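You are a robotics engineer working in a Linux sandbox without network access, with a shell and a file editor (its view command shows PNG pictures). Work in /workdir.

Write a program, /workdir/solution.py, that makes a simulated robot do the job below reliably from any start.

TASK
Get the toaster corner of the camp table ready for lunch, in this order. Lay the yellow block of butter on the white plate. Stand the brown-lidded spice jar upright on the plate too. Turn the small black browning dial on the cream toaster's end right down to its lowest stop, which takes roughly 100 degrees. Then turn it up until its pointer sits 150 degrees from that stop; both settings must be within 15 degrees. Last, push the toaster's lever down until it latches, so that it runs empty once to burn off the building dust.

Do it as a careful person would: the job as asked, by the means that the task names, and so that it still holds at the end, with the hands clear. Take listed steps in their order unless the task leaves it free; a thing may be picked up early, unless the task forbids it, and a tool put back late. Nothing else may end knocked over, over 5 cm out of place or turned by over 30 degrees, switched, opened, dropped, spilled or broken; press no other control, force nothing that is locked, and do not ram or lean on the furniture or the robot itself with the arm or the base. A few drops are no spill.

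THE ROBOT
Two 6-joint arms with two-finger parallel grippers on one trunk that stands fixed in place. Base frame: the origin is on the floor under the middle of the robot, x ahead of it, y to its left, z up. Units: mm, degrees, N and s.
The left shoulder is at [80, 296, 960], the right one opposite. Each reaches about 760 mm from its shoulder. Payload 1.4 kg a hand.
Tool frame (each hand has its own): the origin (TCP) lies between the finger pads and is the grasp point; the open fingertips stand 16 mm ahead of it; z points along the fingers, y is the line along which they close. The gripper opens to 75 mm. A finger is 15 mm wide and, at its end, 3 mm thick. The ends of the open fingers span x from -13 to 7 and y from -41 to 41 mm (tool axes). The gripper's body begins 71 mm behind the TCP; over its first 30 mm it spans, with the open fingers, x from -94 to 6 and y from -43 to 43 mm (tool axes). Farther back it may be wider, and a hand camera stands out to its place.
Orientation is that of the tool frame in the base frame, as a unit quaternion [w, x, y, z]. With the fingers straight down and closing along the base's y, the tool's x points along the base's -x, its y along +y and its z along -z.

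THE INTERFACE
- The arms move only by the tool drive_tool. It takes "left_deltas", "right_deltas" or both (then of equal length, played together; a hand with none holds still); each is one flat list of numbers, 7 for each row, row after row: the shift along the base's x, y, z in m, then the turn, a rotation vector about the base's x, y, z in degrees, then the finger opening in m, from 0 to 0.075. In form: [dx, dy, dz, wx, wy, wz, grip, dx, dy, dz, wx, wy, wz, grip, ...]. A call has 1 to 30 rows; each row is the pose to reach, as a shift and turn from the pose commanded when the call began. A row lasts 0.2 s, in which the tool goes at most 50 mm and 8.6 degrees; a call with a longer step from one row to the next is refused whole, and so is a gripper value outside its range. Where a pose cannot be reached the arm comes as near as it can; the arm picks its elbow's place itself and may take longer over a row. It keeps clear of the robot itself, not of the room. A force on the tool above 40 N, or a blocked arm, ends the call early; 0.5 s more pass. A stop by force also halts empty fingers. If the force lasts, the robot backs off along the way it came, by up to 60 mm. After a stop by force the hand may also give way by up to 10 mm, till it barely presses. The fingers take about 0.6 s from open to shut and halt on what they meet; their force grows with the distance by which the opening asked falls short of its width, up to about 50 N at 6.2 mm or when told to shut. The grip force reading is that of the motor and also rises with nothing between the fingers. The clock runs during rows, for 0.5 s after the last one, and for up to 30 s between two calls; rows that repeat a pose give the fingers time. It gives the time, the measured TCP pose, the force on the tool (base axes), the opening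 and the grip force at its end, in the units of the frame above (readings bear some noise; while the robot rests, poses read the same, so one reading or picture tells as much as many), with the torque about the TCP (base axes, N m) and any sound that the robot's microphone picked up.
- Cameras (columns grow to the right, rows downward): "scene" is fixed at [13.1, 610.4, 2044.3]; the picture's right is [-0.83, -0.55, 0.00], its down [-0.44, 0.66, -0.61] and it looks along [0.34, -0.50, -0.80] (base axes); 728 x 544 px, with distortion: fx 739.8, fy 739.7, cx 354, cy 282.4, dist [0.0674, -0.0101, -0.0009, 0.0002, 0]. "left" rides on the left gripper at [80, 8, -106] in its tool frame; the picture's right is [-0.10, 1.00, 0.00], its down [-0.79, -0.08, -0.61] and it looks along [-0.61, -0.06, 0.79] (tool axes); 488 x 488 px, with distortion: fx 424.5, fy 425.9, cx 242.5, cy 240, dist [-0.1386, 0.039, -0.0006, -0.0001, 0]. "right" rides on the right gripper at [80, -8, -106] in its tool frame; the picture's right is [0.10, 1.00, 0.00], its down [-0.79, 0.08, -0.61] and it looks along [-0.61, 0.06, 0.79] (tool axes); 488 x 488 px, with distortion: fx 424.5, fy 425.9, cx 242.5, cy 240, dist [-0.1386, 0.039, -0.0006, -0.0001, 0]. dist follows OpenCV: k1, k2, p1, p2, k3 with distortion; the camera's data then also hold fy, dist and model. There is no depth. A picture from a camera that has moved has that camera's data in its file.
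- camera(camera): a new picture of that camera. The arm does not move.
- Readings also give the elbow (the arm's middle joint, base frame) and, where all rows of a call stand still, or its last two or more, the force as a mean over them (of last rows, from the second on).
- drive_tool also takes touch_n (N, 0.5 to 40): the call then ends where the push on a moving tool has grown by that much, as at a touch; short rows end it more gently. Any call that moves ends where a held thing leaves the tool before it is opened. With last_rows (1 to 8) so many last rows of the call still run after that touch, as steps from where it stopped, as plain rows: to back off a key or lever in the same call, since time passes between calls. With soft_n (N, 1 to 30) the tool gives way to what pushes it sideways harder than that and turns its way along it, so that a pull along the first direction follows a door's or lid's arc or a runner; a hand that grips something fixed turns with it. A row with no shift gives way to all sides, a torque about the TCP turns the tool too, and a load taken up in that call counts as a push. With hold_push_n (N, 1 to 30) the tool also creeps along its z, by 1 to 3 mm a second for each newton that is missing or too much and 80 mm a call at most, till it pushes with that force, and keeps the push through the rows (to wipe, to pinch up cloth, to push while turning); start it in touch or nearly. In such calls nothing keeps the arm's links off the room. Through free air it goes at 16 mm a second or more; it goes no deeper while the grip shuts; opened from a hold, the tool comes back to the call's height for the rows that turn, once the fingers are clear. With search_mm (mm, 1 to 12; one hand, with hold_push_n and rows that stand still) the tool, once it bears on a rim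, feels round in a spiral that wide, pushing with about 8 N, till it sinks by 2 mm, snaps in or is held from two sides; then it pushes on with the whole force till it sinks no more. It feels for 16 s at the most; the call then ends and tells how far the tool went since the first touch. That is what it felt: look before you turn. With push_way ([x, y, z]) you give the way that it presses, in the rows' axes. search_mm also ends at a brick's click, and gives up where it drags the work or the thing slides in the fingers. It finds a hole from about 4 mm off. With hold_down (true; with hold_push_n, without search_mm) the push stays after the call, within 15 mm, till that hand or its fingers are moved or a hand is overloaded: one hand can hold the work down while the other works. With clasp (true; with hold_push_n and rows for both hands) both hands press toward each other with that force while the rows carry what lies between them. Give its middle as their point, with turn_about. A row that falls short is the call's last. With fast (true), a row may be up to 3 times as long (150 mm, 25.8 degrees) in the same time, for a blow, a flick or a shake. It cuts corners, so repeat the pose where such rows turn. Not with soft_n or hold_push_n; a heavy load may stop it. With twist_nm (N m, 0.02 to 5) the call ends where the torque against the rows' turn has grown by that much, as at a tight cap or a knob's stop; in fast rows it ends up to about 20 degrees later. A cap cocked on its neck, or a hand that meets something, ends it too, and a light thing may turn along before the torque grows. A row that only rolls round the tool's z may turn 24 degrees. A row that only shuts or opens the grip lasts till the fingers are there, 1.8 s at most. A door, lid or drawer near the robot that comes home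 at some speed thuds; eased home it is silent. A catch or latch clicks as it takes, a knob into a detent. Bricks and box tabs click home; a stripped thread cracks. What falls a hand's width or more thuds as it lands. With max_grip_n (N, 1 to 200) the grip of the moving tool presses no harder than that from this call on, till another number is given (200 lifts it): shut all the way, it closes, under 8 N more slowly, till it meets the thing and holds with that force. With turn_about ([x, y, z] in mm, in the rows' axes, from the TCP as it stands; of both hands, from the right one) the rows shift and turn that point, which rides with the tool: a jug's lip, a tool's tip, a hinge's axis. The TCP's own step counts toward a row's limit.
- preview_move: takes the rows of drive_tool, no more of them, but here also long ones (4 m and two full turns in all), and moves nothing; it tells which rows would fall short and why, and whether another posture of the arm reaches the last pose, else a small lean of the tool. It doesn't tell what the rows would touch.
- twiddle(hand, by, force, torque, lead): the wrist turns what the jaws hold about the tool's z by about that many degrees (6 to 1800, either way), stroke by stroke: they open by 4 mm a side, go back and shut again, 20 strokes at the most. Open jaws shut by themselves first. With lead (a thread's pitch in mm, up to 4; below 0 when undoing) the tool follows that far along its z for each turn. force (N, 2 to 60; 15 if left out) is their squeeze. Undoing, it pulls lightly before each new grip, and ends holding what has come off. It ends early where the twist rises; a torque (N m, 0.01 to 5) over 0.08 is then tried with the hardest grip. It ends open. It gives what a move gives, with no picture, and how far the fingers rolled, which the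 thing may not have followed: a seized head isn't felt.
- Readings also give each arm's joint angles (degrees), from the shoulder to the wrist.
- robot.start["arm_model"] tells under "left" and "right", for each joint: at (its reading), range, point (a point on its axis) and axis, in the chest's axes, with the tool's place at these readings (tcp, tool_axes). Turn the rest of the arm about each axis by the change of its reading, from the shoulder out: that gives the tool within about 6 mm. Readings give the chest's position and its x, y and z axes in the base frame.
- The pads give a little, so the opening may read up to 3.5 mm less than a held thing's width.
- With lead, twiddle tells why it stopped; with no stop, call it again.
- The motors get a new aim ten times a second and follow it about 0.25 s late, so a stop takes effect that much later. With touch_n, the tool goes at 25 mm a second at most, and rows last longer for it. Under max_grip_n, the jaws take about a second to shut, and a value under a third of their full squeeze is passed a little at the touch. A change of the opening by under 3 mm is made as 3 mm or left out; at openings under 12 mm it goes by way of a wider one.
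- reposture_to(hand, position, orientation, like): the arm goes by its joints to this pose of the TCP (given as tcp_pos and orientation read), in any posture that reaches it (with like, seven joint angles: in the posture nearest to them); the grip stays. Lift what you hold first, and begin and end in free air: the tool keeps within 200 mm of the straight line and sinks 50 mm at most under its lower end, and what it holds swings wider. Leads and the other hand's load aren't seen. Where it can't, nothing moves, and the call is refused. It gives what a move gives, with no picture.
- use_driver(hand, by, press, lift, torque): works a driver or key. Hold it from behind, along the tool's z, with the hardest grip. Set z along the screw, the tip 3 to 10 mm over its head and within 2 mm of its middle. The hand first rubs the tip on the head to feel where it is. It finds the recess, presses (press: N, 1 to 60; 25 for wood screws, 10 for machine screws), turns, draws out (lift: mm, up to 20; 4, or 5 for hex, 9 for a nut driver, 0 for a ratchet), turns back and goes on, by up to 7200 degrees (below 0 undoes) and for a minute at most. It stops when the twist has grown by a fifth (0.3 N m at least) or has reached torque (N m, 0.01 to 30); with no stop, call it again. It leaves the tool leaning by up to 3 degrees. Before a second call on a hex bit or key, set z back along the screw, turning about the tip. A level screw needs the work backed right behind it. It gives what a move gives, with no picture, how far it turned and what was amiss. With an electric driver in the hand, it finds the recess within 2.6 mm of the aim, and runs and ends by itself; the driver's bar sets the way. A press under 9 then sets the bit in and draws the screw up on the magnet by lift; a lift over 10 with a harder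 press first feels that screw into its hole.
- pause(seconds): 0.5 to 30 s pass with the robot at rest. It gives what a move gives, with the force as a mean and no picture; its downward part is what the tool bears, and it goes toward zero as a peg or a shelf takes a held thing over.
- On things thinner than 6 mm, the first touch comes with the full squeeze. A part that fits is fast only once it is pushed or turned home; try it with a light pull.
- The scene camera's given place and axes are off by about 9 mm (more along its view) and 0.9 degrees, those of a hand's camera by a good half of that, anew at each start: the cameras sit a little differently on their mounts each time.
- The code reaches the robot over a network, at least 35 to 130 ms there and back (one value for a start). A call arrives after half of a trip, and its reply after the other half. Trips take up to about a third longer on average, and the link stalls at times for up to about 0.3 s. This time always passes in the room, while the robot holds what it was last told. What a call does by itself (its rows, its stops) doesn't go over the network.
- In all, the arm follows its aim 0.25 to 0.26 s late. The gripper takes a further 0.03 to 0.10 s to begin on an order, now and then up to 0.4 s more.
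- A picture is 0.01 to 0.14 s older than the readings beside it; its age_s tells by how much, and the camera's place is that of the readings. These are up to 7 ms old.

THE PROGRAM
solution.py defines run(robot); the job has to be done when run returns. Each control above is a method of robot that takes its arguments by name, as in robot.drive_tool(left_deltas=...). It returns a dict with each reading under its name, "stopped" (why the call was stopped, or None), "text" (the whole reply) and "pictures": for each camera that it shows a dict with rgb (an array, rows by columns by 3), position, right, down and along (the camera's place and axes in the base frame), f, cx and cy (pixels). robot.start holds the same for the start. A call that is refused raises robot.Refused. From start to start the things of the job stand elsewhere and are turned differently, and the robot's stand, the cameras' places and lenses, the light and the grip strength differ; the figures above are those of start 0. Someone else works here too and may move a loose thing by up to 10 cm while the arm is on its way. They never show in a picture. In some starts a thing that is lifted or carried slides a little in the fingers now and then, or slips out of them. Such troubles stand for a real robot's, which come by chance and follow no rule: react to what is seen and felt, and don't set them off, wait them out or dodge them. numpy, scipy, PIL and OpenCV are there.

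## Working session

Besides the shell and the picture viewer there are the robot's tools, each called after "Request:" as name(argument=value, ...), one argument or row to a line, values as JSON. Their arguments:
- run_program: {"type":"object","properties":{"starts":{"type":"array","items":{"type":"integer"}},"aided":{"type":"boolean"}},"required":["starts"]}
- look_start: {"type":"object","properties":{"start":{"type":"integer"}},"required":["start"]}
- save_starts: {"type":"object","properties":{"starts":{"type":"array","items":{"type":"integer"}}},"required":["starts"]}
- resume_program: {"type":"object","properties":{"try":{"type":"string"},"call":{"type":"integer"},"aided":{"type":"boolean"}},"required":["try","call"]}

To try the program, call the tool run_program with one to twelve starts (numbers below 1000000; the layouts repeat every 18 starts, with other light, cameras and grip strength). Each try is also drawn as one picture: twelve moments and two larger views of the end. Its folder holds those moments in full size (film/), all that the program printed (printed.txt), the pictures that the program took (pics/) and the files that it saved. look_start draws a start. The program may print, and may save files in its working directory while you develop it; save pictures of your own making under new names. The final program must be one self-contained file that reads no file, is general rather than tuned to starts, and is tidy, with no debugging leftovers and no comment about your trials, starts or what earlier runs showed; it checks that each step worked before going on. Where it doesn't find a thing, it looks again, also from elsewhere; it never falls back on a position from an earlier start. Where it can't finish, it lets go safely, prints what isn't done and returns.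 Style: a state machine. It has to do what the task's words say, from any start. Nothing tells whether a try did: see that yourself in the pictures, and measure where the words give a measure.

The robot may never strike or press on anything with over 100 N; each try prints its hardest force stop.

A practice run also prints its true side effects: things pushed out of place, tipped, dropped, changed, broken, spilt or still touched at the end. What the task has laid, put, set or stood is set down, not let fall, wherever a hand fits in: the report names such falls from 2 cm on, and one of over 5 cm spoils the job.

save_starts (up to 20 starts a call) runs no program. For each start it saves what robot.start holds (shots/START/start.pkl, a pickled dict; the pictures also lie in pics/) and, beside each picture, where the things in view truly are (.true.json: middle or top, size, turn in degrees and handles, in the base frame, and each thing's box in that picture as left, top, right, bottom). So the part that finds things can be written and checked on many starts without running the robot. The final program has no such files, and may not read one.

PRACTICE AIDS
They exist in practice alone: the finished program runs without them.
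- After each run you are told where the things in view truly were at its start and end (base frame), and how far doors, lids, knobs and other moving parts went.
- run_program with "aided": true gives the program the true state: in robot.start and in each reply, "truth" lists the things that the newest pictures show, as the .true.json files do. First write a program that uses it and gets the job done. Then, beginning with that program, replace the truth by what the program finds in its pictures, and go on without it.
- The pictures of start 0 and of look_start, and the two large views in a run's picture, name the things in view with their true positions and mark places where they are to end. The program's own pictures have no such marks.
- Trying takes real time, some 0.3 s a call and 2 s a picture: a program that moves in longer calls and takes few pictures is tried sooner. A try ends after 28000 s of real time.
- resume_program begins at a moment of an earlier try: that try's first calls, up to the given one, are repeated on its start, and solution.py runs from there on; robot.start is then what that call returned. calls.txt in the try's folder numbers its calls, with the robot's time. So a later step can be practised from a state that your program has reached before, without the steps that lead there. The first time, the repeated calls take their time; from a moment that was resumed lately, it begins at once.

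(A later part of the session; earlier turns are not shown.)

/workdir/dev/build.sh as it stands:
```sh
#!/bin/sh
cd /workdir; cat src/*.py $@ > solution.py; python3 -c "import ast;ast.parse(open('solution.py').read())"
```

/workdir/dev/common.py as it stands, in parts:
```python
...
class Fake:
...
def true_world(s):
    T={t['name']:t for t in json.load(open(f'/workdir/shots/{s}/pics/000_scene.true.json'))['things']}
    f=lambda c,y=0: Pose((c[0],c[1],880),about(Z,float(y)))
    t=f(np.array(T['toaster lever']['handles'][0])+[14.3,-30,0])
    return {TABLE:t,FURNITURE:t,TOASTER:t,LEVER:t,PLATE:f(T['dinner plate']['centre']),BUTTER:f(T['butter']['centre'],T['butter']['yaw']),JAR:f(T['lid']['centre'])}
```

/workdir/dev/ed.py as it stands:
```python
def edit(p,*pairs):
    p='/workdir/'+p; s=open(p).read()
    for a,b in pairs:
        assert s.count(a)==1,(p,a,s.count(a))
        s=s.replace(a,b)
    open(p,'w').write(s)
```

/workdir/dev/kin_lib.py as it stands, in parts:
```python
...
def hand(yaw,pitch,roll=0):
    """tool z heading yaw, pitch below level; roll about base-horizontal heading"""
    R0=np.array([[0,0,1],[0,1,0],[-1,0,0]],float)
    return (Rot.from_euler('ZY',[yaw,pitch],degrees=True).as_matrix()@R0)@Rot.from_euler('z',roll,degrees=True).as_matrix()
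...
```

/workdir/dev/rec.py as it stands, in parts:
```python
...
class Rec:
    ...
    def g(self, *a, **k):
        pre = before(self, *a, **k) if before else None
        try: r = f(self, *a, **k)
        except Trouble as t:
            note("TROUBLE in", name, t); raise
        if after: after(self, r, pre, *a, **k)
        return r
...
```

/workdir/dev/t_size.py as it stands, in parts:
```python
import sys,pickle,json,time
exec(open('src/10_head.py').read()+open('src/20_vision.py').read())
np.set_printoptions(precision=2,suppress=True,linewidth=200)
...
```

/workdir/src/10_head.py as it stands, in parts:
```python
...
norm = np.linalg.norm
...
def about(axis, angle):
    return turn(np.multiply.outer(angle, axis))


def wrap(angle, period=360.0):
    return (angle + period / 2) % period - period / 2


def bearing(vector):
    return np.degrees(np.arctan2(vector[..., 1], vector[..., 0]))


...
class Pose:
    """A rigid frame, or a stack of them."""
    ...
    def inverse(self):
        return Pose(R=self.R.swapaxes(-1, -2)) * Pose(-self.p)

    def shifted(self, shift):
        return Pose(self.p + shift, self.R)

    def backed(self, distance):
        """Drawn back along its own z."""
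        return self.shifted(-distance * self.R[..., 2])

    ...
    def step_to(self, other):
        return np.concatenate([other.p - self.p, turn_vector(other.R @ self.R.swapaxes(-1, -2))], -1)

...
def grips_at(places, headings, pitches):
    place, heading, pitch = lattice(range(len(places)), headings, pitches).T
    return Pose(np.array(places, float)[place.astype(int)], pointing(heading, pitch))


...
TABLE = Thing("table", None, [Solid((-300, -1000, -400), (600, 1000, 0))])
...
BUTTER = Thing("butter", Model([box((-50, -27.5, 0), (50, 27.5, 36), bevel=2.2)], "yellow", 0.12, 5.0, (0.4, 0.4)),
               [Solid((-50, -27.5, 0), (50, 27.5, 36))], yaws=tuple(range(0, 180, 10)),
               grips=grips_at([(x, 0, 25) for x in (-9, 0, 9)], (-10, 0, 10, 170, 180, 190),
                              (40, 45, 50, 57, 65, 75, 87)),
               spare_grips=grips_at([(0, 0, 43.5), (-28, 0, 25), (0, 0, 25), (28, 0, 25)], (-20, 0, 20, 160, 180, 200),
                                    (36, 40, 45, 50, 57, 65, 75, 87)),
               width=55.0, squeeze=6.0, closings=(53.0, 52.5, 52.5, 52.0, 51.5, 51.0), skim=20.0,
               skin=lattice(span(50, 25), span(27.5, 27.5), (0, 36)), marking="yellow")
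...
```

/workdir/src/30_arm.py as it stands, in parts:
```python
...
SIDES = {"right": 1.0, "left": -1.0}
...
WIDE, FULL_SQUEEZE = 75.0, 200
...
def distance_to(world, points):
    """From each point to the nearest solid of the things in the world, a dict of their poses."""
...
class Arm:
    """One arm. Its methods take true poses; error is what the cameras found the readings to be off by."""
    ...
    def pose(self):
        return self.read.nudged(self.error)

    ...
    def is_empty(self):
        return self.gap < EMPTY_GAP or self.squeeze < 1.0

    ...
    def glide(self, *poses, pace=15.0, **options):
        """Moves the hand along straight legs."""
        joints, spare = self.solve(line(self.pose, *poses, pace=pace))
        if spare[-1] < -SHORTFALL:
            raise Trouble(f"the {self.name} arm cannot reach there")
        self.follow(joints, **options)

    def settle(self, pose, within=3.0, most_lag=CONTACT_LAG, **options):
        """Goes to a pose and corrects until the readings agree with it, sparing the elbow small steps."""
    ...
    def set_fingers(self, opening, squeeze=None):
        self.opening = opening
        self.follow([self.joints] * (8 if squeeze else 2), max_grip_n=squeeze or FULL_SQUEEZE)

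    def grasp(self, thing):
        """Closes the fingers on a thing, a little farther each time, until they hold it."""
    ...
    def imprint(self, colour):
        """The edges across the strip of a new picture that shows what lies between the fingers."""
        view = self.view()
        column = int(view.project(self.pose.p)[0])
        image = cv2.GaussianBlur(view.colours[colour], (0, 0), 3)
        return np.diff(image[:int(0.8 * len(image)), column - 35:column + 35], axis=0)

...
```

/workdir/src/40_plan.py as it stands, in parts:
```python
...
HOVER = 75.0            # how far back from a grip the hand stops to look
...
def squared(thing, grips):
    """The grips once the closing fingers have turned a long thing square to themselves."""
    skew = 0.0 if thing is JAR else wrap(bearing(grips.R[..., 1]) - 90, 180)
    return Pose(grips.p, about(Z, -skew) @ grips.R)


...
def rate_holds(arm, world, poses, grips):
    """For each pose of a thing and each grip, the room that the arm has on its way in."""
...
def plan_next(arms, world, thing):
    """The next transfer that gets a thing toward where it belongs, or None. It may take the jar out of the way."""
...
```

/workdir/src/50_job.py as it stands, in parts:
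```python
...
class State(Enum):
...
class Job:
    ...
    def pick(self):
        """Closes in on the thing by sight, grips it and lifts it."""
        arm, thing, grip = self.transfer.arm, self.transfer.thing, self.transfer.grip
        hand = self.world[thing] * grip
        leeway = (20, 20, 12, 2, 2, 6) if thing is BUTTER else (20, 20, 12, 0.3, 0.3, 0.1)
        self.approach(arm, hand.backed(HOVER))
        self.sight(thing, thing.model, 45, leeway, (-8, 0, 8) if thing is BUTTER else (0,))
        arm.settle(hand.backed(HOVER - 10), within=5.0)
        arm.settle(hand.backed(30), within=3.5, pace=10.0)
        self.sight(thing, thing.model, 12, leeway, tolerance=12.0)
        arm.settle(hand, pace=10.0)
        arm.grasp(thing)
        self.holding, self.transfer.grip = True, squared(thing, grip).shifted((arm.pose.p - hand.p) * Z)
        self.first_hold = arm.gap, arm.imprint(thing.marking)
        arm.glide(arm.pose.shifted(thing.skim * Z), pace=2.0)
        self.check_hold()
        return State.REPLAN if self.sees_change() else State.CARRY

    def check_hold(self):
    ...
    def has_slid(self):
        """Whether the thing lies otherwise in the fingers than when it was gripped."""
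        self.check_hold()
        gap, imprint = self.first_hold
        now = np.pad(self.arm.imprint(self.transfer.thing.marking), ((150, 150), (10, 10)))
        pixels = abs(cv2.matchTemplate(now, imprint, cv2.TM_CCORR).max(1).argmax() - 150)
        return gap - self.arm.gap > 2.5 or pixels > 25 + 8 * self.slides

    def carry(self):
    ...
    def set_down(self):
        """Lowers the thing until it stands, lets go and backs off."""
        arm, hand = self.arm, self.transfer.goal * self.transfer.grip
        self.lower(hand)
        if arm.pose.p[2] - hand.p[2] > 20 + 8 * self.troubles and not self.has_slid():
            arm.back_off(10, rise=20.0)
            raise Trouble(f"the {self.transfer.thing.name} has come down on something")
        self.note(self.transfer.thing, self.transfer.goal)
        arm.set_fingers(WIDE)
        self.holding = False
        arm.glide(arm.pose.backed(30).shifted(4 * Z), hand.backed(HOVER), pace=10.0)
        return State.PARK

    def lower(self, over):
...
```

View /tmp/o.png

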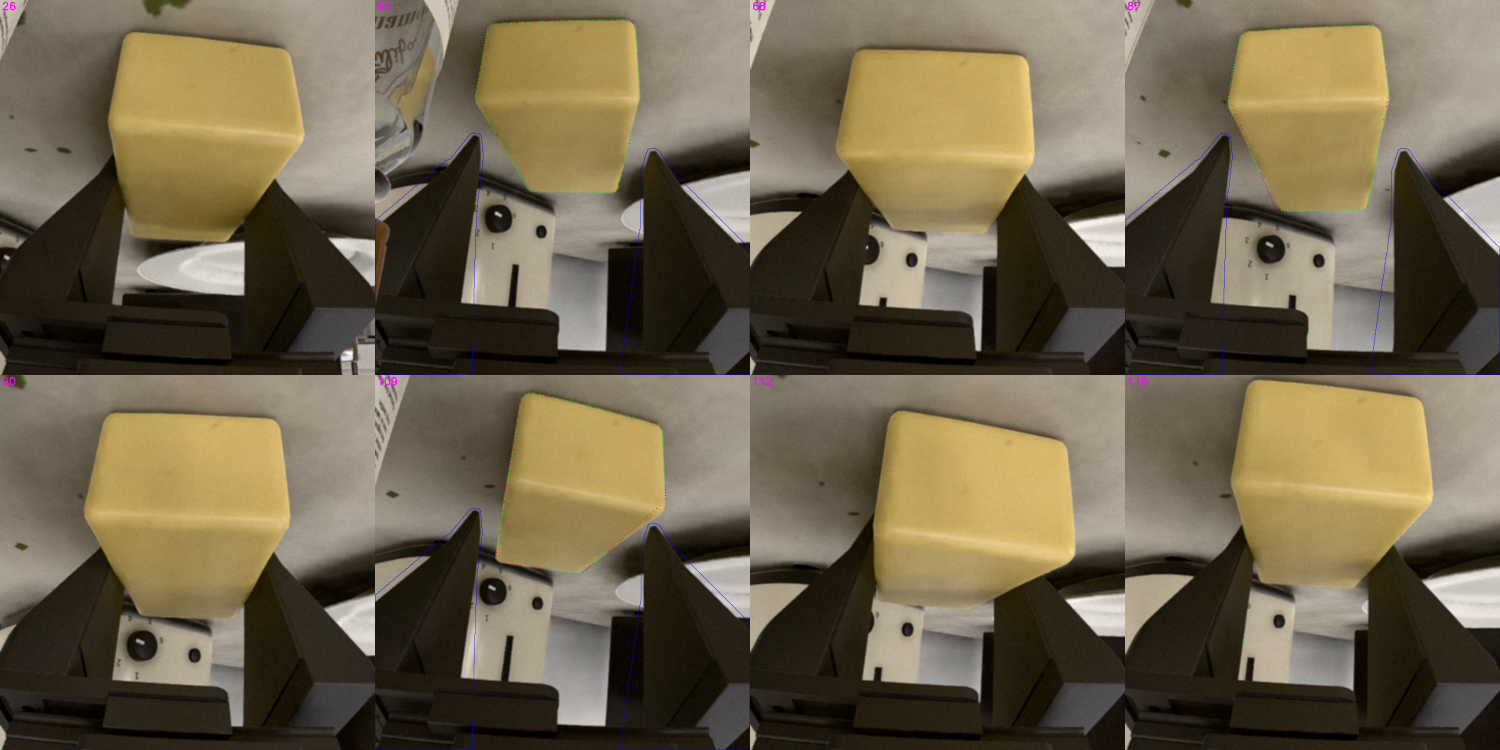

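```bash
cd /workdir && cat > dev/x_grip.py <<'E'
import numpy as np
def run(robot):
    H=max(("left","right"),key=lambda h: robot.start[h+"_tcp_pos"][0])
    def go(ops,rot=0,**k):
        r=robot.drive_tool(**{H+"_deltas":[v for i,o in enumerate(ops) for v in (0,0,0,0,0,rot*(i+1)/len(ops),o/1000)]},**k)
        return f"{r[H+'_opening']:.1f}/{r[H+'_finger_force']:.1f}"
    for j,rot in enumerate((0,10,-10,10,-10,20,-20,10,-10)):
        lim=200 if j<7 else 6
        go([75]*3,rot,max_grip_n=200)
        out=[]
        for k in range(2):
            out+=[go([o]*2,max_grip_n=lim) for o in (68.5,65.4,62.3,59.2,56.1,53)]+[go([53]*4),"|"]; go([75]*2)
        print(rot,lim,*out)
E
cp dev/x_grip.py solution.py
```

```text
(no output)
```

Request:
resume_program(
  try="044_start1014",
  call=66,
)

```text
start 1014: the program ran to its end; ended at 315 s after 153 calls; force stops 0; side effects: butter broken; picture: runs/045_start1014/film.png
truly, at the start (base frame, mm): butter middle [493.0, -107.0, 898.0], turned 67.0 degrees; dinner plate middle [473.0, 115.0, 892.0], turned -3.0 degrees; spice jar middle [518.0, -208.0, 930.0], turned 145.0 degrees; toaster browning dial middle [662.0, -30.0, 918.0], turned to 100.0 degrees (shut 0.0, open 250.0); toaster lever middle [771.0, 0.0, 1006.0], slid to -0.0 (shut 0.0, open 76.0); lid middle [518.0, -208.0, 974.0], turned 145.0 degrees; toaster cancel button middle [665.0, 30.0, 918.0], slid to -0.0 (shut 0.0, open 2.0); green hand towel middle [689.0, -522.0, 913.0], its own corners [[818.0, -349.0, 913.0], [576.0, -346.0, 913.0], [567.0, -687.0, 913.0], [810.0, -690.0, 913.0]], 100% lying open
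truly, at the end (base frame, mm): butter middle [546.0, -102.0, 898.0], turned 55.0 degrees; dinner plate middle [473.0, 115.0, 892.0], turned -3.0 degrees; spice jar middle [519.0, -208.0, 930.0], turned 145.0 degrees; toaster browning dial middle [662.0, -30.0, 918.0], turned to 100.0 degrees (shut 0.0, open 250.0); toaster lever middle [771.0, 0.0, 1006.0], slid to -0.0 (shut 0.0, open 76.0); lid middle [519.0, -208.0, 974.0], turned 145.0 degrees; toaster cancel button middle [665.0, 30.0, 918.0], slid to -0.0 (shut 0.0, open 2.0); toaster middle [802.0, 0.0, 975.0], turned -90.0 degrees; toaster cord middle [959.0, -143.0, 908.0]; toaster plug middle [978.0, -180.0, 1020.0], turned -90.0 degrees; green hand towel middle [689.0, -522.0, 913.0], its own corners [[818.0, -349.0, 913.0], [576.0, -346.0, 913.0], [567.0, -687.0, 913.0], [810.0, -690.0, 913.0]], 100% lying open
truly, parts that move: toaster browning dial turns from 0 (shut) to 250 (open) degrees: 100 at the start, 100 to 100 on the way, 100 at the end; toaster lever slides from 0 (shut) to 76 (open) mm: -0 at the start, -0 to -0 on the way, -0 at the end; toaster cancel button slides from 0 (shut) to 2 (open) mm: -0 at the start, -0 to -0 on the way, -0 at the end
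0 200 68.6/0.1 65.5/0.0 62.8/0.0 59.7/0.0 55.0/4.4 53.8/7.1 53.8/6.6 | 68.6/0.1 65.9/0.1 61.6/0.1 58.9/0.0 56.2/0.7 53.4/7.8 53.4/8.0 |
10 200 67.9/0.0 65.1/0.0 62.0/0.1 58.9/0.0 56.2/1.2 53.4/6.6 53.4/6.6 | 68.6/0.2 65.5/0.0 62.4/0.0 59.7/0.0 56.6/0.0 53.4/5.1 53.4/4.9 |
-10 200 68.6/0.1 65.5/0.5 62.8/0.1 59.7/0.0 55.0/5.0 53.0/0.1 53.0/0.0 | 67.9/0.1 65.1/0.0 62.0/0.2 58.9/0.0 56.2/0.1 53.0/0.1 53.0/0.1 |
10 200 67.9/0.0 65.1/0.1 62.0/0.1 58.9/0.0 56.2/0.2 53.4/0.8 53.4/1.1 | 67.9/0.0 65.1/0.1 62.0/0.0 58.9/0.1 56.2/0.0 53.0/1.6 53.0/1.2 |
-10 200 69.0/0.3 65.1/0.2 62.0/0.2 59.3/0.5 56.2/0.2 53.4/0.5 53.0/0.2 | 67.9/0.1 64.7/0.0 62.0/0.0 58.9/0.2 55.8/0.1 53.0/0.0 53.0/0.1 |
20 200 69.0/0.0 65.9/0.0 62.0/0.0 58.9/0.7 55.0/0.8 52.3/1.2 52.3/1.0 | 67.9/0.0 65.1/0.0 62.0/0.0 58.9/0.0 56.2/0.1 53.0/0.2 53.0/0.1 |
-20 200 67.9/0.3 65.1/0.1 62.0/0.6 59.3/0.4 55.4/0.6 52.6/1.4 52.6/1.1 | 68.6/0.2 65.5/0.4 62.4/0.0 59.7/0.0 56.6/0.2 52.6/0.7 52.6/0.8 |
10 6 68.6/0.1 64.7/0.0 60.8/0.0 60.8/0.1 56.6/0.3 53.8/0.0 53.8/0.1 | 67.9/0.1 64.7/0.1 60.8/0.0 60.8/0.0 56.6/0.1 52.6/0.6 52.6/0.1 |
-10 6 68.6/0.0 65.9/0.6 62.0/0.2 58.1/0.8 56.9/0.0 53.8/0.2 53.8/0.0 | 69.0/0.0 65.1/0.0 60.8/0.0 60.1/0.0 56.2/0.1 53.0/0.2 53.0/0.2 |
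```

```bash
cd /workdir && cat > dev/x_grip.py <<'E'
import numpy as np
def run(robot):
    H=max(("left","right"),key=lambda h: robot.start[h+"_tcp_pos"][0])
    def go(ops,rot=0,**k):
        r=robot.drive_tool(**{H+"_deltas":[v for i,o in enumerate(ops) for v in (0,0,0,0,0,rot*(i+1)/len(ops),o/1000)]},**k)
        return f"{r[H+'_opening']:.1f}/{r[H+'_finger_force']:.1f}"
    def tr(full=False):
        r=robot.camera(camera=H); t=next(t for t in r["truth"] if t["name"]=="butter")
        return t if full else {k:t[k] for k in t if k in ("size","yaw","tilt","centre","foot_top_z")}
    print(tr(True), robot.start[H+"_orientation"], robot.start[H+"_tcp_pos"])
    for j,rot in enumerate((0,0,10,-10)):
        go([75]*3,rot,max_grip_n=200)
        for o in (59.2,56.1,53,53,75): print(rot,o,go([o]*3),tr())
E
cp dev/x_grip.py solution.py
```

```text
(no output)
```

Request:
resume_program(
  try="044_start1014",
  call=66,
  aided=true,
)

```text
start 1014: the program ran to its end; ended at 175 s after 45 calls; force stops 0; side effects: none; picture: runs/046_start1014/film.png
truly, at the start (base frame, mm): butter middle [493.0, -107.0, 898.0], turned 67.0 degrees; dinner plate middle [473.0, 115.0, 892.0], turned -3.0 degrees; spice jar middle [518.0, -208.0, 930.0], turned 145.0 degrees; toaster browning dial middle [662.0, -30.0, 918.0], turned to 100.0 degrees (shut 0.0, open 250.0); toaster lever middle [771.0, 0.0, 1006.0], slid to -0.0 (shut 0.0, open 76.0); lid middle [518.0, -208.0, 974.0], turned 145.0 degrees; toaster cancel button middle [665.0, 30.0, 918.0], slid to -0.0 (shut 0.0, open 2.0); green hand towel middle [689.0, -522.0, 913.0], its own corners [[818.0, -349.0, 913.0], [576.0, -346.0, 913.0], [567.0, -687.0, 913.0], [810.0, -690.0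, 913.0]], 100% lying open
truly, at the end (base frame, mm): butter middle [544.0, -102.0, 898.0], turned 54.0 degrees; dinner plate middle [473.0, 115.0, 892.0], turned -3.0 degrees; spice jar middle [518.0, -208.0, 930.0], turned 145.0 degrees; toaster browning dial middle [662.0, -30.0, 918.0], turned to 100.0 degrees (shut 0.0, open 250.0); toaster lever middle [771.0, 0.0, 1006.0], slid to -0.0 (shut 0.0, open 76.0); lid middle [518.0, -208.0, 974.0], turned 145.0 degrees; toaster cancel button middle [665.0, 30.0, 918.0], slid to -0.0 (shut 0.0, open 2.0); microwave timer dial middle [380.0, 377.0, 977.0], turned to 0.0 degrees (shut 0.0, open 300.0); toaster middle [802.0, 0.0, 975.0], turned -90.0 degrees; microwave door middle [408.0, 606.0, 1021.0], turned to 0.0 degrees (shut 0.0, open 100.0); toaster cord middle [959.0, -143.0, 908.0]; green hand towel middle [689.0, -522.0, 913.0], its own corners [[818.0, -349.0, 913.0], [576.0, -346.0, 913.0], [567.0, -687.0, 913.0], [810.0, -690.0, 913.0]], 100% lying open; toaster plug middle [978.0, -180.0, 1020.0], turned -90.0 degrees
truly, parts that move: toaster browning dial turns from 0 (shut) to 250 (open) degrees: 100 at the start, 100 to 100 on the way, 100 at the end; toaster lever slides from 0 (shut) to 76 (open) mm: -0 at the start, -0 to -0 on the way, -0 at the end; toaster cancel button slides from 0 (shut) to 2 (open) mm: -0 at the start, -0 to -0 on the way, -0 at the end; microwave timer dial turns from 0 (shut) to 300 (open) degrees: 0 at the start, 0 to 0 on the way, 0 at the end; microwave door turns from 0 (shut) to 100 (open) degrees: 0 at the start, 0 to 0 on the way, 0 at the end
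0, -100.0, 898.0], 'size': [100.0, 55.0, 36.0], 'yaw': 54.0, 'tilt': 0, 'foot_top_z': [880.0, 916.0]}
0 53 53.8/7.1 {'centre': [545.0, -100.0, 898.0], 'size': [100.0, 55.0, 36.0], 'yaw': 54.0, 'tilt': 0, 'foot_top_z': [880.0, 916.0]}
0 53 53.8/6.7 {'centre': [545.0, -100.0, 898.0], 'size': [100.0, 55.0, 36.0], 'yaw': 54.0, 'tilt': 0, 'foot_top_z': [880.0, 916.0]}
0 75 74.9/0.1 {'centre': [545.0, -100.0, 898.0], 'size': [100.0, 55.0, 36.0], 'yaw': 54.0, 'tilt': 0, 'foot_top_z': [880.0, 916.0]}
0 59.2 58.9/0.0 {'centre': [545.0, -100.0, 898.0], 'size': [100.0, 55.0, 36.0], 'yaw': 54.0, 'tilt': 0, 'foot_top_z': [880.0, 916.0]}
0 56.1 55.8/1.4 {'centre': [545.0, -100.0, 898.0], 'size': [100.0, 55.0, 36.0], 'yaw': 54.0, 'tilt': 0, 'foot_top_z': [880.0, 916.0]}
0 53 53.4/7.8 {'centre': [545.0, -100.0, 898.0], 'size': [100.0, 55.0, 36.0], 'yaw': 54.0, 'tilt': 0, 'foot_top_z': [880.0, 916.0]}
0 53 53.4/8.2 {'centre': [545.0, -100.0, 898.0], 'size': [100.0, 55.0, 36.0], 'yaw': 54.0, 'tilt': 0, 'foot_top_z': [880.0, 916.0]}
0 75 74.9/0.1 {'centre': [545.0, -100.0, 898.0], 'size': [100.0, 55.0, 36.0], 'yaw': 54.0, 'tilt': 0, 'foot_top_z': [880.0, 916.0]}
10 59.2 58.9/0.1 {'centre': [543.0, -99.0, 898.0], 'size': [100.0, 55.0, 36.0], 'yaw': 55.0, 'tilt': 0, 'foot_top_z': [880.0, 916.0]}
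10 56.1 56.2/1.0 {'centre': [543.0, -99.0, 898.0], 'size': [100.0, 55.0, 36.0], 'yaw': 56.0, 'tilt': 0, 'foot_top_z': [880.0, 916.0]}
10 53 53.4/6.7 {'centre': [543.0, -99.0, 898.0], 'size': [100.0, 55.0, 36.0], 'yaw': 57.0, 'tilt': 0, 'foot_top_z': [880.0, 916.0]}
10 53 53.4/6.3 {'centre': [543.0, -99.0, 898.0], 'size': [100.0, 55.0, 36.0], 'yaw': 57.0, 'tilt': 0, 'foot_top_z': [880.0, 916.0]}
10 75 74.9/0.1 {'centre': [543.0, -99.0, 898.0], 'size': [100.0, 55.0, 36.0], 'yaw': 57.0, 'tilt': 0, 'foot_top_z': [880.0, 916.0]}
-10 59.2 58.9/0.0 {'centre': [544.0, -101.0, 898.0], 'size': [100.0, 55.0, 36.0], 'yaw': 56.0, 'tilt': 0, 'foot_top_z': [880.0, 916.0]}
-10 56.1 56.2/0.9 {'centre': [545.0, -102.0, 898.0], 'size': [100.0, 55.0, 36.0], 'yaw': 55.0, 'tilt': 0, 'foot_top_z': [880.0, 916.0]}
-10 53 53.4/6.5 {'centre': [544.0, -102.0, 898.0], 'size': [100.0, 55.0, 36.0], 'yaw': 54.0, 'tilt': 0, 'foot_top_z': [880.0, 916.0]}
-10 53 53.4/6.5 {'centre': [544.0, -102.0, 898.0], 'size': [100.0, 55.0, 36.0], 'yaw': 54.0, 'tilt': 0, 'foot_top_z': [880.0, 916.0]}
-10 75 74.9/0.1 {'centre': [544.0, -102.0, 898.0], 'size': [100.0, 55.0, 36.0], 'yaw': 54.0, 'tilt': 0, 'foot_top_z': [880.0, 916.0]}
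```

```bash
cd /workdir && ls dev && sed -n 1,60p dev/t_plan*.py | head -90; cat dev/common.py; nproc
```

```text
ba.py
build.sh
common.py
e1.py
e2.py
e3.py
ed.py
handshape.py
kin.py
kin0.py
kin_lib.py
lib.py
lying_data.py
m0.png
m1.png
m2.png
mont.py
n.sh
overlay.py
rec.py
replay.py
slots.py
slots2.py
summ.py
t_all.py
t_anchor.py
t_but.py
t_cams.py
t_case.py
t_close.py
t_depth.py
t_dial.py
t_dial2.py
t_dial3.py
t_finger.py
t_flat.py
t_glint.py
t_glint2.py
t_grips.py
t_hand.py
t_held.py
t_held2.py
t_knob.py
t_lag.py
t_land.py
t_level.py
t_lid.py
t_log.py
t_look.py
t_lying.py
t_moved.py
t_over.py
t_park.py
t_plan.py
t_play.py
t_push.py
t_retry.py
t_retry2.py
t_scene.py
t_shape.py
t_size.py
t_slide.py
t_stats.py
t_strokes.py
t_tiles.py
t_tiles2.py
t_way.py
tr.sh
v.png
v2.png
vis.py
x_base.py
x_drop.py
x_grip.py
x_land.py
x_lever1.py
x_lever2.py
x_look.py
x_shape.py
x_slip.py
exec(open('/workdir/dev/common.py').read())
def desc(t,w):
    if t is None: return 'NONE'
    a=w[t.thing]*t.grip; b=t.goal*t.grip; z=a.R[:,2]
    hold=squared(t.thing,t.grip); r,lo,hi=carry_way(t.arm,w,t.thing,hold,a*hold.inverse(),t.goal); b=t.goal*hold
    return f"{t.thing.name} {t.arm.name:5s} r{t.rating:4.0f} pitch{np.degrees(np.arcsin(-z[2])):3.0f} z{t.grip.p[2]:.0f} sh{t.grip.p[0]*np.sign(t.grip.R[0,2]):3.0f} sk{wrap(bearing(t.grip.R[:,1])-90,180)*(t.thing is not JAR):3.0f} head{bearing(a.R[:,1])-90:5.0f}->{bearing(b.R[:,1])-90:5.0f} sp{t.arm.solve(a)[1]:4.0f},{t.arm.solve(b)[1]:4.0f} at{(t.goal.p-w[PLATE].p)[:2] if norm(t.goal.p-w[PLATE].p)<100 else ('TABLE',t.goal.p[:2])} way{r:3.0f} low{len(lo.p)} high{len(hi.p)} h{hi[0](t.thing.skin)[:,2].min()-880:.0f} gate{hi.p[0,0]-w[TABLE].p[0]+275:.0f}"
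if __name__=='__main__':
  for s in range(18):
    w=true_world(s); arms=[Arm(Fake(s),h) for h in SIDES]
    for th in (BUTTER,JAR):
        for k in range(3):
            t0=time.time(); t=plan_next(arms,w,th); print(s,desc(t,w),round(time.time()-t0,1))
            if t is None: break
            w[th]=t.goal
            if t.goal.p[2]>885: break
import sys,pickle,json,time,glob
exec(''.join(open(f).read() for f in sorted(glob.glob('/workdir/src/*.py')) if f.split('/')[-1][:2]<=__import__('os').environ.get('UPTO','99')))
np.set_printoptions(precision=1,suppress=True,linewidth=220)
class Fake:
    def __init__(s,n): s.start=pickle.load(open(f'/workdir/shots/{n}/start.pkl','rb'))
    class Refused(Exception): pass
def true_world(s):
    T={t['name']:t for t in json.load(open(f'/workdir/shots/{s}/pics/000_scene.true.json'))['things']}
    f=lambda c,y=0: Pose((c[0],c[1],880),about(Z,float(y)))
    t=f(np.array(T['toaster lever']['handles'][0])+[14.3,-30,0])
    return {TABLE:t,FURNITURE:t,TOASTER:t,LEVER:t,PLATE:f(T['dinner plate']['centre']),BUTTER:f(T['butter']['centre'],T['butter']['yaw']),JAR:f(T['lid']['centre'])}
2
```

```bash
cd /workdir && cat dev/t_moved.py; cat > dev/t_skew.py <<'E'
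exec(open('/workdir/dev/t_plan.py').read().split("if __name__")[0])
mode=sys.argv[1]
sk=lambda g: abs(wrap(bearing(g.R[...,1])-90,180))
if mode=='none':
    object.__setattr__(BUTTER,'grips',BUTTER.grips[sk(BUTTER.grips)<1]); object.__setattr__(BUTTER,'spare_grips',BUTTER.spare_grips[sk(BUTTER.spare_grips)<1])
if mode=='spare':
    object.__setattr__(BUTTER,'grips',BUTTER.grips[sk(BUTTER.grips)<1])
rng=np.random.default_rng(0)
for trial in range(4):
  for s in range(18):
    w=true_world(s); arms=[Arm(Fake(s),h) for h in SIDES]
    while trial:
        a=rng.uniform(0,360); p=Pose(w[BUTTER].p+about(Z,a)@X*rng.uniform(50,100),about(Z,w[BUTTER].yaw))
        if distance_to({k:v for k,v in w.items() if k not in (BUTTER,TABLE)},p(BUTTER.skin)*[1,1,0]+[0,0,900]).min()>8 and (w[TABLE].inverse()*p).p[0]>-235: w[BUTTER]=p; break
    out=[]
    for k in range(4):
        t=plan_next(arms,w,BUTTER)
        if t is None: out.append('NONE'); break
        out.append(f"{t.thing.name[0]}{t.arm.name[0]}{t.rating:.0f}"+(f"/sk{sk(t.grip):.0f}" if t.thing is BUTTER and sk(t.grip)>1 else ""))
        w[t.thing]=t.goal
        if t.goal.p[2]>885: break
    print(trial,s,*out,flush=True)
E
export OMP_NUM_THREADS=1; (timeout 560 python3 dev/t_skew.py all > /tmp/all.txt &  timeout 560 python3 dev/t_skew.py none > /tmp/none.txt; wait); paste /tmp/all.txt /tmp/none.txt | expand -t 45
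```

```text
exec(open('/workdir/dev/t_plan.py').read().split("if __name__")[0])
# t_moved.py seed n kind: plans after a thing was moved or dropped
rng=np.random.default_rng(int(sys.argv[1])); kind=sys.argv[3]
for n in range(int(sys.argv[2])):
    s=int(rng.integers(18)); arms=[Arm(Fake(s),h) for h in SIDES]
    for _ in range(500):
        w=true_world(s)
        if kind=='rim':
            th=BUTTER; d=w[BUTTER].p-w[PLATE].p; R=about(Z,bearing(d)+rng.normal(0,15))
            w[th]=Pose(w[PLATE].p+R@[rng.uniform(160,200),0,0],about(Z,w[BUTTER].yaw+rng.normal(0,20)))
        else:
            th=(BUTTER,JAR)[rng.integers(2)]
            w[th]=Pose(w[th].p+about(Z,rng.uniform(0,360))@[rng.uniform(30,100),0,0],about(Z,w[th].yaw+rng.uniform(-20,20)))
        pts=w[th](th.skin if th is JAR else lattice(span(50,5),span(27.5,5.5),(22,))); pts[:,2]=902
        gap=distance_to(without(without(w,th),TABLE),pts).min()
        if gap>1 and (kind!='rim' or gap<15) and w[TABLE].inverse()(pts)[:,0].min()>-275: break
    else: continue
    print(n,'start',s,th.name,'rel plate',(w[th].p-w[PLATE].p)[:2].round(),round(w[th].yaw),'gap',round(gap),flush=True)
    for th in (BUTTER,JAR):
        for k in range(4):
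            t0=time.time(); t=plan_next(arms,w,th); print('   ',desc(t,w),round(time.time()-t0,1),flush=True)
            if t is None: break
            w[t.thing]=t.goal
            if t.goal.p[2]>885 and t.thing is th: break
        if kind=='rim' or t is None: break
0 0 bl20                                     0 0 bl20
0 1 jr25 br17 bl17/sk10                      0 1 jr25 br21 bl21
0 2 br19 bl21                                0 2 br19 bl21
0 3 bl15 bl21                                0 3 bl15 bl21
0 4 bl21                                     0 4 bl21
0 5 bl21                                     0 5 bl21
0 6 br17 br21                                0 6 br17 br21
0 7 br21 bl21                                0 7 br21 bl21
0 8 bl21                                     0 8 bl21
0 9 br21                                     0 9 br21
0 10 bl21                                    0 10 bl21
0 11 br13 bl21                               0 11 br13 bl21
0 12 bl19                                    0 12 bl19
0 13 bl21                                    0 13 bl21
0 14 bl15                                    0 14 bl15
0 15 bl21                                    0 15 bl21
0 16 bl17/sk10                               0 16 bl15
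0 17 jr25 br21 bl21                          0 17 jr25 br21 bl21
1 0 bl12/sk10                                1 0 bl17 bl21
1 1 jr25 br14 bl17/sk10                      1 1 jr25 br14 bl21
1 2 br14/sk10 bl21                           1 2 jr25 br21 bl21
1 3 bl5/sk20 bl21                            1 3 bl1 bl21
1 4 bl21                                     1 4 bl21
1 5 br21                                     1 5 br21
1 6 br12/sk20 br21                           1 6 jr25 br19
1 7 br21 bl21                                1 7 br21 bl21
1 8 br17/sk10 bl21                           1 8 br12 bl21
1 9 br21                                     1 9 br21
1 10 bl21                                    1 10 bl21
1 11 jr25 bl21                               1 11 jr25 bl21
1 12 bl19                                    1 12 bl19
1 13 jl25 bl21                               1 13 jl25 bl21
1 14 bl21                                    1 14 bl21
1 15 jr25 bl15/sk10                          1 15 jr25 bl17
1 16 jr25 br11/sk10 br11                     1 16 NONE
1 17 br17/sk10 bl21                          1 17 jr25 br21 bl21
2 0 bl21                                     2 0 bl21
2 1 jr25 br14 bl17/sk10                      2 1 br7
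2 2 br12/sk20 bl21                           2 2 jr25 br21 bl21
2 3 bl19                                     2 3 bl19
2 4 bl11/sk10                                2 4 br7 bl21
2 5 bl17                                     2 5 bl17
2 6 jr25 br12                                2 6 jr25 br12
2 7 br21 bl21                                2 7 br21 bl21
2 8 br17/sk10 bl21                           2 8 br11 bl21
2 9 br21                                     2 9 br21
2 10 bl21                                    2 10 bl21
2 11 jr25 bl21                               2 11 jr25 bl21
2 12 bl18                                    2 12 bl18
2 13 bl13/sk10 bl21                          2 13 jr25 bl19
2 14 bl14                                    2 14 bl14
2 15 br11                                    2 15 br11
2 16 jr19 br12/sk10                          2 16 NONE
2 17 jr25 br17 bl17/sk10                     2 17 jr25 br18 bl21
3 0 br16 bl21                                3 0 br16 bl21
3 1 jr18 br17 bl17/sk10                      3 1 jr25 br21 bl21
3 2 br17/sk10 bl21                           3 2 br15 bl21
3 3 bl5/sk20 bl21                            3 3 NONE
3 4 bl17                                     3 4 bl17
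3 5 bl13                                     3 5 bl13
3 6 jr25 br21                                3 6 jr25 br21
3 7 bl21                                     3 7 bl21
3 8 br17 bl21                                3 8 br17 bl21
3 9 br21                                     3 9 br21
3 10 bl21                                    3 10 bl21
3 11 jr25 bl21                               3 11 jr25 bl21
3 12 bl21                                    3 12 bl21
3 13 jr25 bl21                               3 13 jr25 bl21
3 14 bl16                                    3 14 bl16
3 15 br14/sk10                               3 15 jl25 bl13
3 16 bl6/sk10                                3 16 bl0 bl21
3 17 br13 bl21                               3 17 br13 bl21
```

```bash
cd /workdir && cat > /tmp/e.py <<'E'
exec(open('dev/ed.py').read())
edit('src/10_head.py',
("""               grips=grips_at([(x, 0, 25) for x in (-9, 0, 9)], (-10, 0, 10, 170, 180, 190),
                              (40, 45, 50, 57, 65, 75, 87)),
""","""               grips=grips_at([(x, 0, 25) for x in (-9, 0, 9)], (0, 180), (40, 45, 50, 57, 65, 75, 87)),
"""),
("closings=(53.0, 52.5, 52.5, 52.0, 51.5, 51.0), skim=20.0,","closings=tuple(np.linspace(53, 49, 9)), skim=20.0,"))
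edit('src/30_arm.py', ("self.squeeze < 1.0","self.squeeze < 0.5"))
edit('src/50_job.py',
("""        arm.settle(hand, pace=10.0)
        arm.grasp(thing)
        self.holding, self.transfer.grip = True, squared(thing, grip).shifted((arm.pose.p - hand.p) * Z)
""","""        arm.settle(hand, pace=10.0)
        hold = squared(thing, grip)
        if thing is BUTTER and norm(grip.step_to(hold)) > 5:    # a grip askew would dent it, so it is only turned
            arm.set_fingers(thing.width + 1.5, thing.squeeze)
            return self.let_go(hand)
        arm.grasp(thing)
        self.holding, self.transfer.grip = True, hold.shifted((arm.pose.p - hand.p) * Z)
"""),
("""        gap, imprint = self.first_hold
        now = np.pad(self.arm.imprint(self.transfer.thing.marking), ((150, 150), (10, 10)))
""","""        arm, thing, (gap, imprint) = self.arm, self.transfer.thing, self.first_hold
        now = np.pad(arm.imprint(thing.marking), ((150, 150), (10, 10)))
"""),
("""        return gap - self.arm.gap > 2.5 or pixels > 25 + 8 * self.slides
""","""        return gap - arm.gap > 2.5 or arm.squeeze < 0.3 * thing.squeeze or pixels > 25 + 8 * self.slides
"""),
("""        \"\"\"Lowers the thing until it stands, lets go and backs off.\"\"\"
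""","""        \"\"\"Lowers the thing until it stands and lets it go.\"\"\"
"""),
("""        arm.set_fingers(WIDE)
        self.holding = False
        arm.glide(arm.pose.backed(30).shifted(4 * Z), hand.backed(HOVER), pace=10.0)
        return State.PARK
""","""        return self.let_go(hand)

    def let_go(self, hand):
        \"\"\"Opens the fingers and leaves a grip the way the hand came in.\"\"\"
        self.arm.set_fingers(WIDE)
        self.holding = False
        self.arm.glide(self.arm.pose.backed(30).shifted(4 * Z), hand.backed(HOVER), pace=10.0)
        return State.PARK
"""))
E
python3 /tmp/e.py; cat > dev/t_skew.py <<'E'
exec(open('/workdir/dev/t_plan.py').read().split("if __name__")[0])
sk=lambda g: wrap(bearing(g.R[...,1])-90,180)
rng=np.random.default_rng(int(sys.argv[1]))
for trial in range(1,int(sys.argv[2])):
  for s in range(18):
    w=true_world(s); arms=[Arm(Fake(s),h) for h in SIDES]
    while trial:
        a=rng.uniform(0,360); p=Pose(w[BUTTER].p+about(Z,a)@X*rng.uniform(50,100),about(Z,w[BUTTER].yaw))
        if distance_to({k:v for k,v in w.items() if k not in (BUTTER,TABLE)},p(BUTTER.skin)*[1,1,0]+[0,0,900]).min()>8 and (w[TABLE].inverse()*p).p[0]>-235: w[BUTTER]=p; break
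    out=[]; t0=time.time()
    for k in range(7):
        t=plan_next(arms,w,BUTTER)
        if t is None: out.append('NONE'); break
        skew=sk(t.grip)*(t.thing is BUTTER)
        out.append(f"{t.thing.name[0]}{t.arm.name[0]}{t.rating:.0f}"+(f"/sk{skew:.0f}" if abs(skew)>1 else ""))
        if abs(skew)>1:
            c=Pose(t.grip.p*[1,1,0]); w[BUTTER]=w[BUTTER]*c*Pose(R=about(Z,skew-4.5*np.sign(skew)))*c.inverse(); continue
        w[t.thing]=t.goal
        if t.goal.p[2]>885: break
    if len(out)>2 or 'NONE' in out or any('sk' in o or int(o[2:])<9 for o in out): print(trial,s,*out,f"{time.time()-t0:.0f}s",flush=True)
print("end")
E
export OMP_NUM_THREADS=1; (timeout 560 python3 dev/t_skew.py 0 5 > /tmp/all.txt &  timeout 560 python3 dev/t_skew.py 1 5 > /tmp/none.txt; wait); paste /tmp/all.txt /tmp/none.txt | expand -t 65
```

```text
1 1 jr25 br14 bl21 26s                                           1 1 br8 33s
1 2 jr25 br21 bl21 11s                                           1 2 br11/sk20 br11 bl19 12s
1 3 bl5/sk20 bl11/sk20 bl7 18s                                   1 4 bl7 4s
1 6 br12/sk-20 jr25 br18 4s                                      1 8 jr25 br21 bl21 9s
1 16 jr25 br11/sk-20 br12 13s                                    1 17 jr25 br21 bl21 10s
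1 17 jr25 br21 bl21 9s                                           2 3 bl7/sk20 bl10 7s
2 1 br7 30s                                                      2 4 bl7 3s
2 2 br12/sk-20 jr25 br21 bl21 11s                                2 6 br12/sk-20 jr25 br16 4s
2 4 br7 bl21 5s                                                  2 7 bl2 3s
2 16 jr19 br12/sk-20 br12 13s                                    2 14 bl7/sk-20 bl11 12s
2 17 jr25 br18 bl21 11s                                          2 16 jr25 br12/sk-20 br12 19s
3 1 jr25 br21 bl21 12s                                           2 17 br12/sk-20 jr25 br21 bl21 12s
3 3 bl5/sk20 bl4 bl21 14s                                        3 1 br6 37s
3 16 jr25 br11/sk-20 br16 15s                                    3 2 jr24 br21 bl21 11s
4 1 jr25 br16 bl21 25s                                           3 3 bl9/sk20 bl7/sk20 bl18 bl21 9s
4 2 br12/sk-20 br17 bl21 4s                                      3 8 jr17 br21 bl21 13s
4 3 bl5 3s                                                       3 11 br7/sk-20 br17 bl21 8s
4 16 jr25 br11/sk-20 br12 10s                                    3 15 br9/sk-20 br12 9s
end                                                              3 16 bl11/sk20 bl14 13s
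                                                                 4 1 br8 32s
                                                                 4 3 bl5 3s
                                                                 4 5 bl5 5s
                                                                 4 8 br12/sk-20 br17 bl21 4s
                                                                 4 11 br12/sk20 br14 bl21 3s
                                                                 end
```

```bash
cd /workdir && cat > dev/x_nudge.py <<'E'

_plan_next = plan_next
NUDGED = []
def plan_next(arms, world, thing):
    plan = _plan_next(arms, world, thing)
    if plan and plan.thing is BUTTER and not NUDGED:
        for a in (20, -20):
            g = Pose(plan.grip.p, about(Z, a) @ plan.grip.R)
            if rate_holds(plan.arm, world, world[BUTTER], g[None])[0] > 8:
                plan.grip = g; NUDGED.append(a); print("NUDGE", a); break
    return plan
E
dev/build.sh dev/rec.py dev/x_slip.py dev/x_nudge.py
```

```text
(no output)
```

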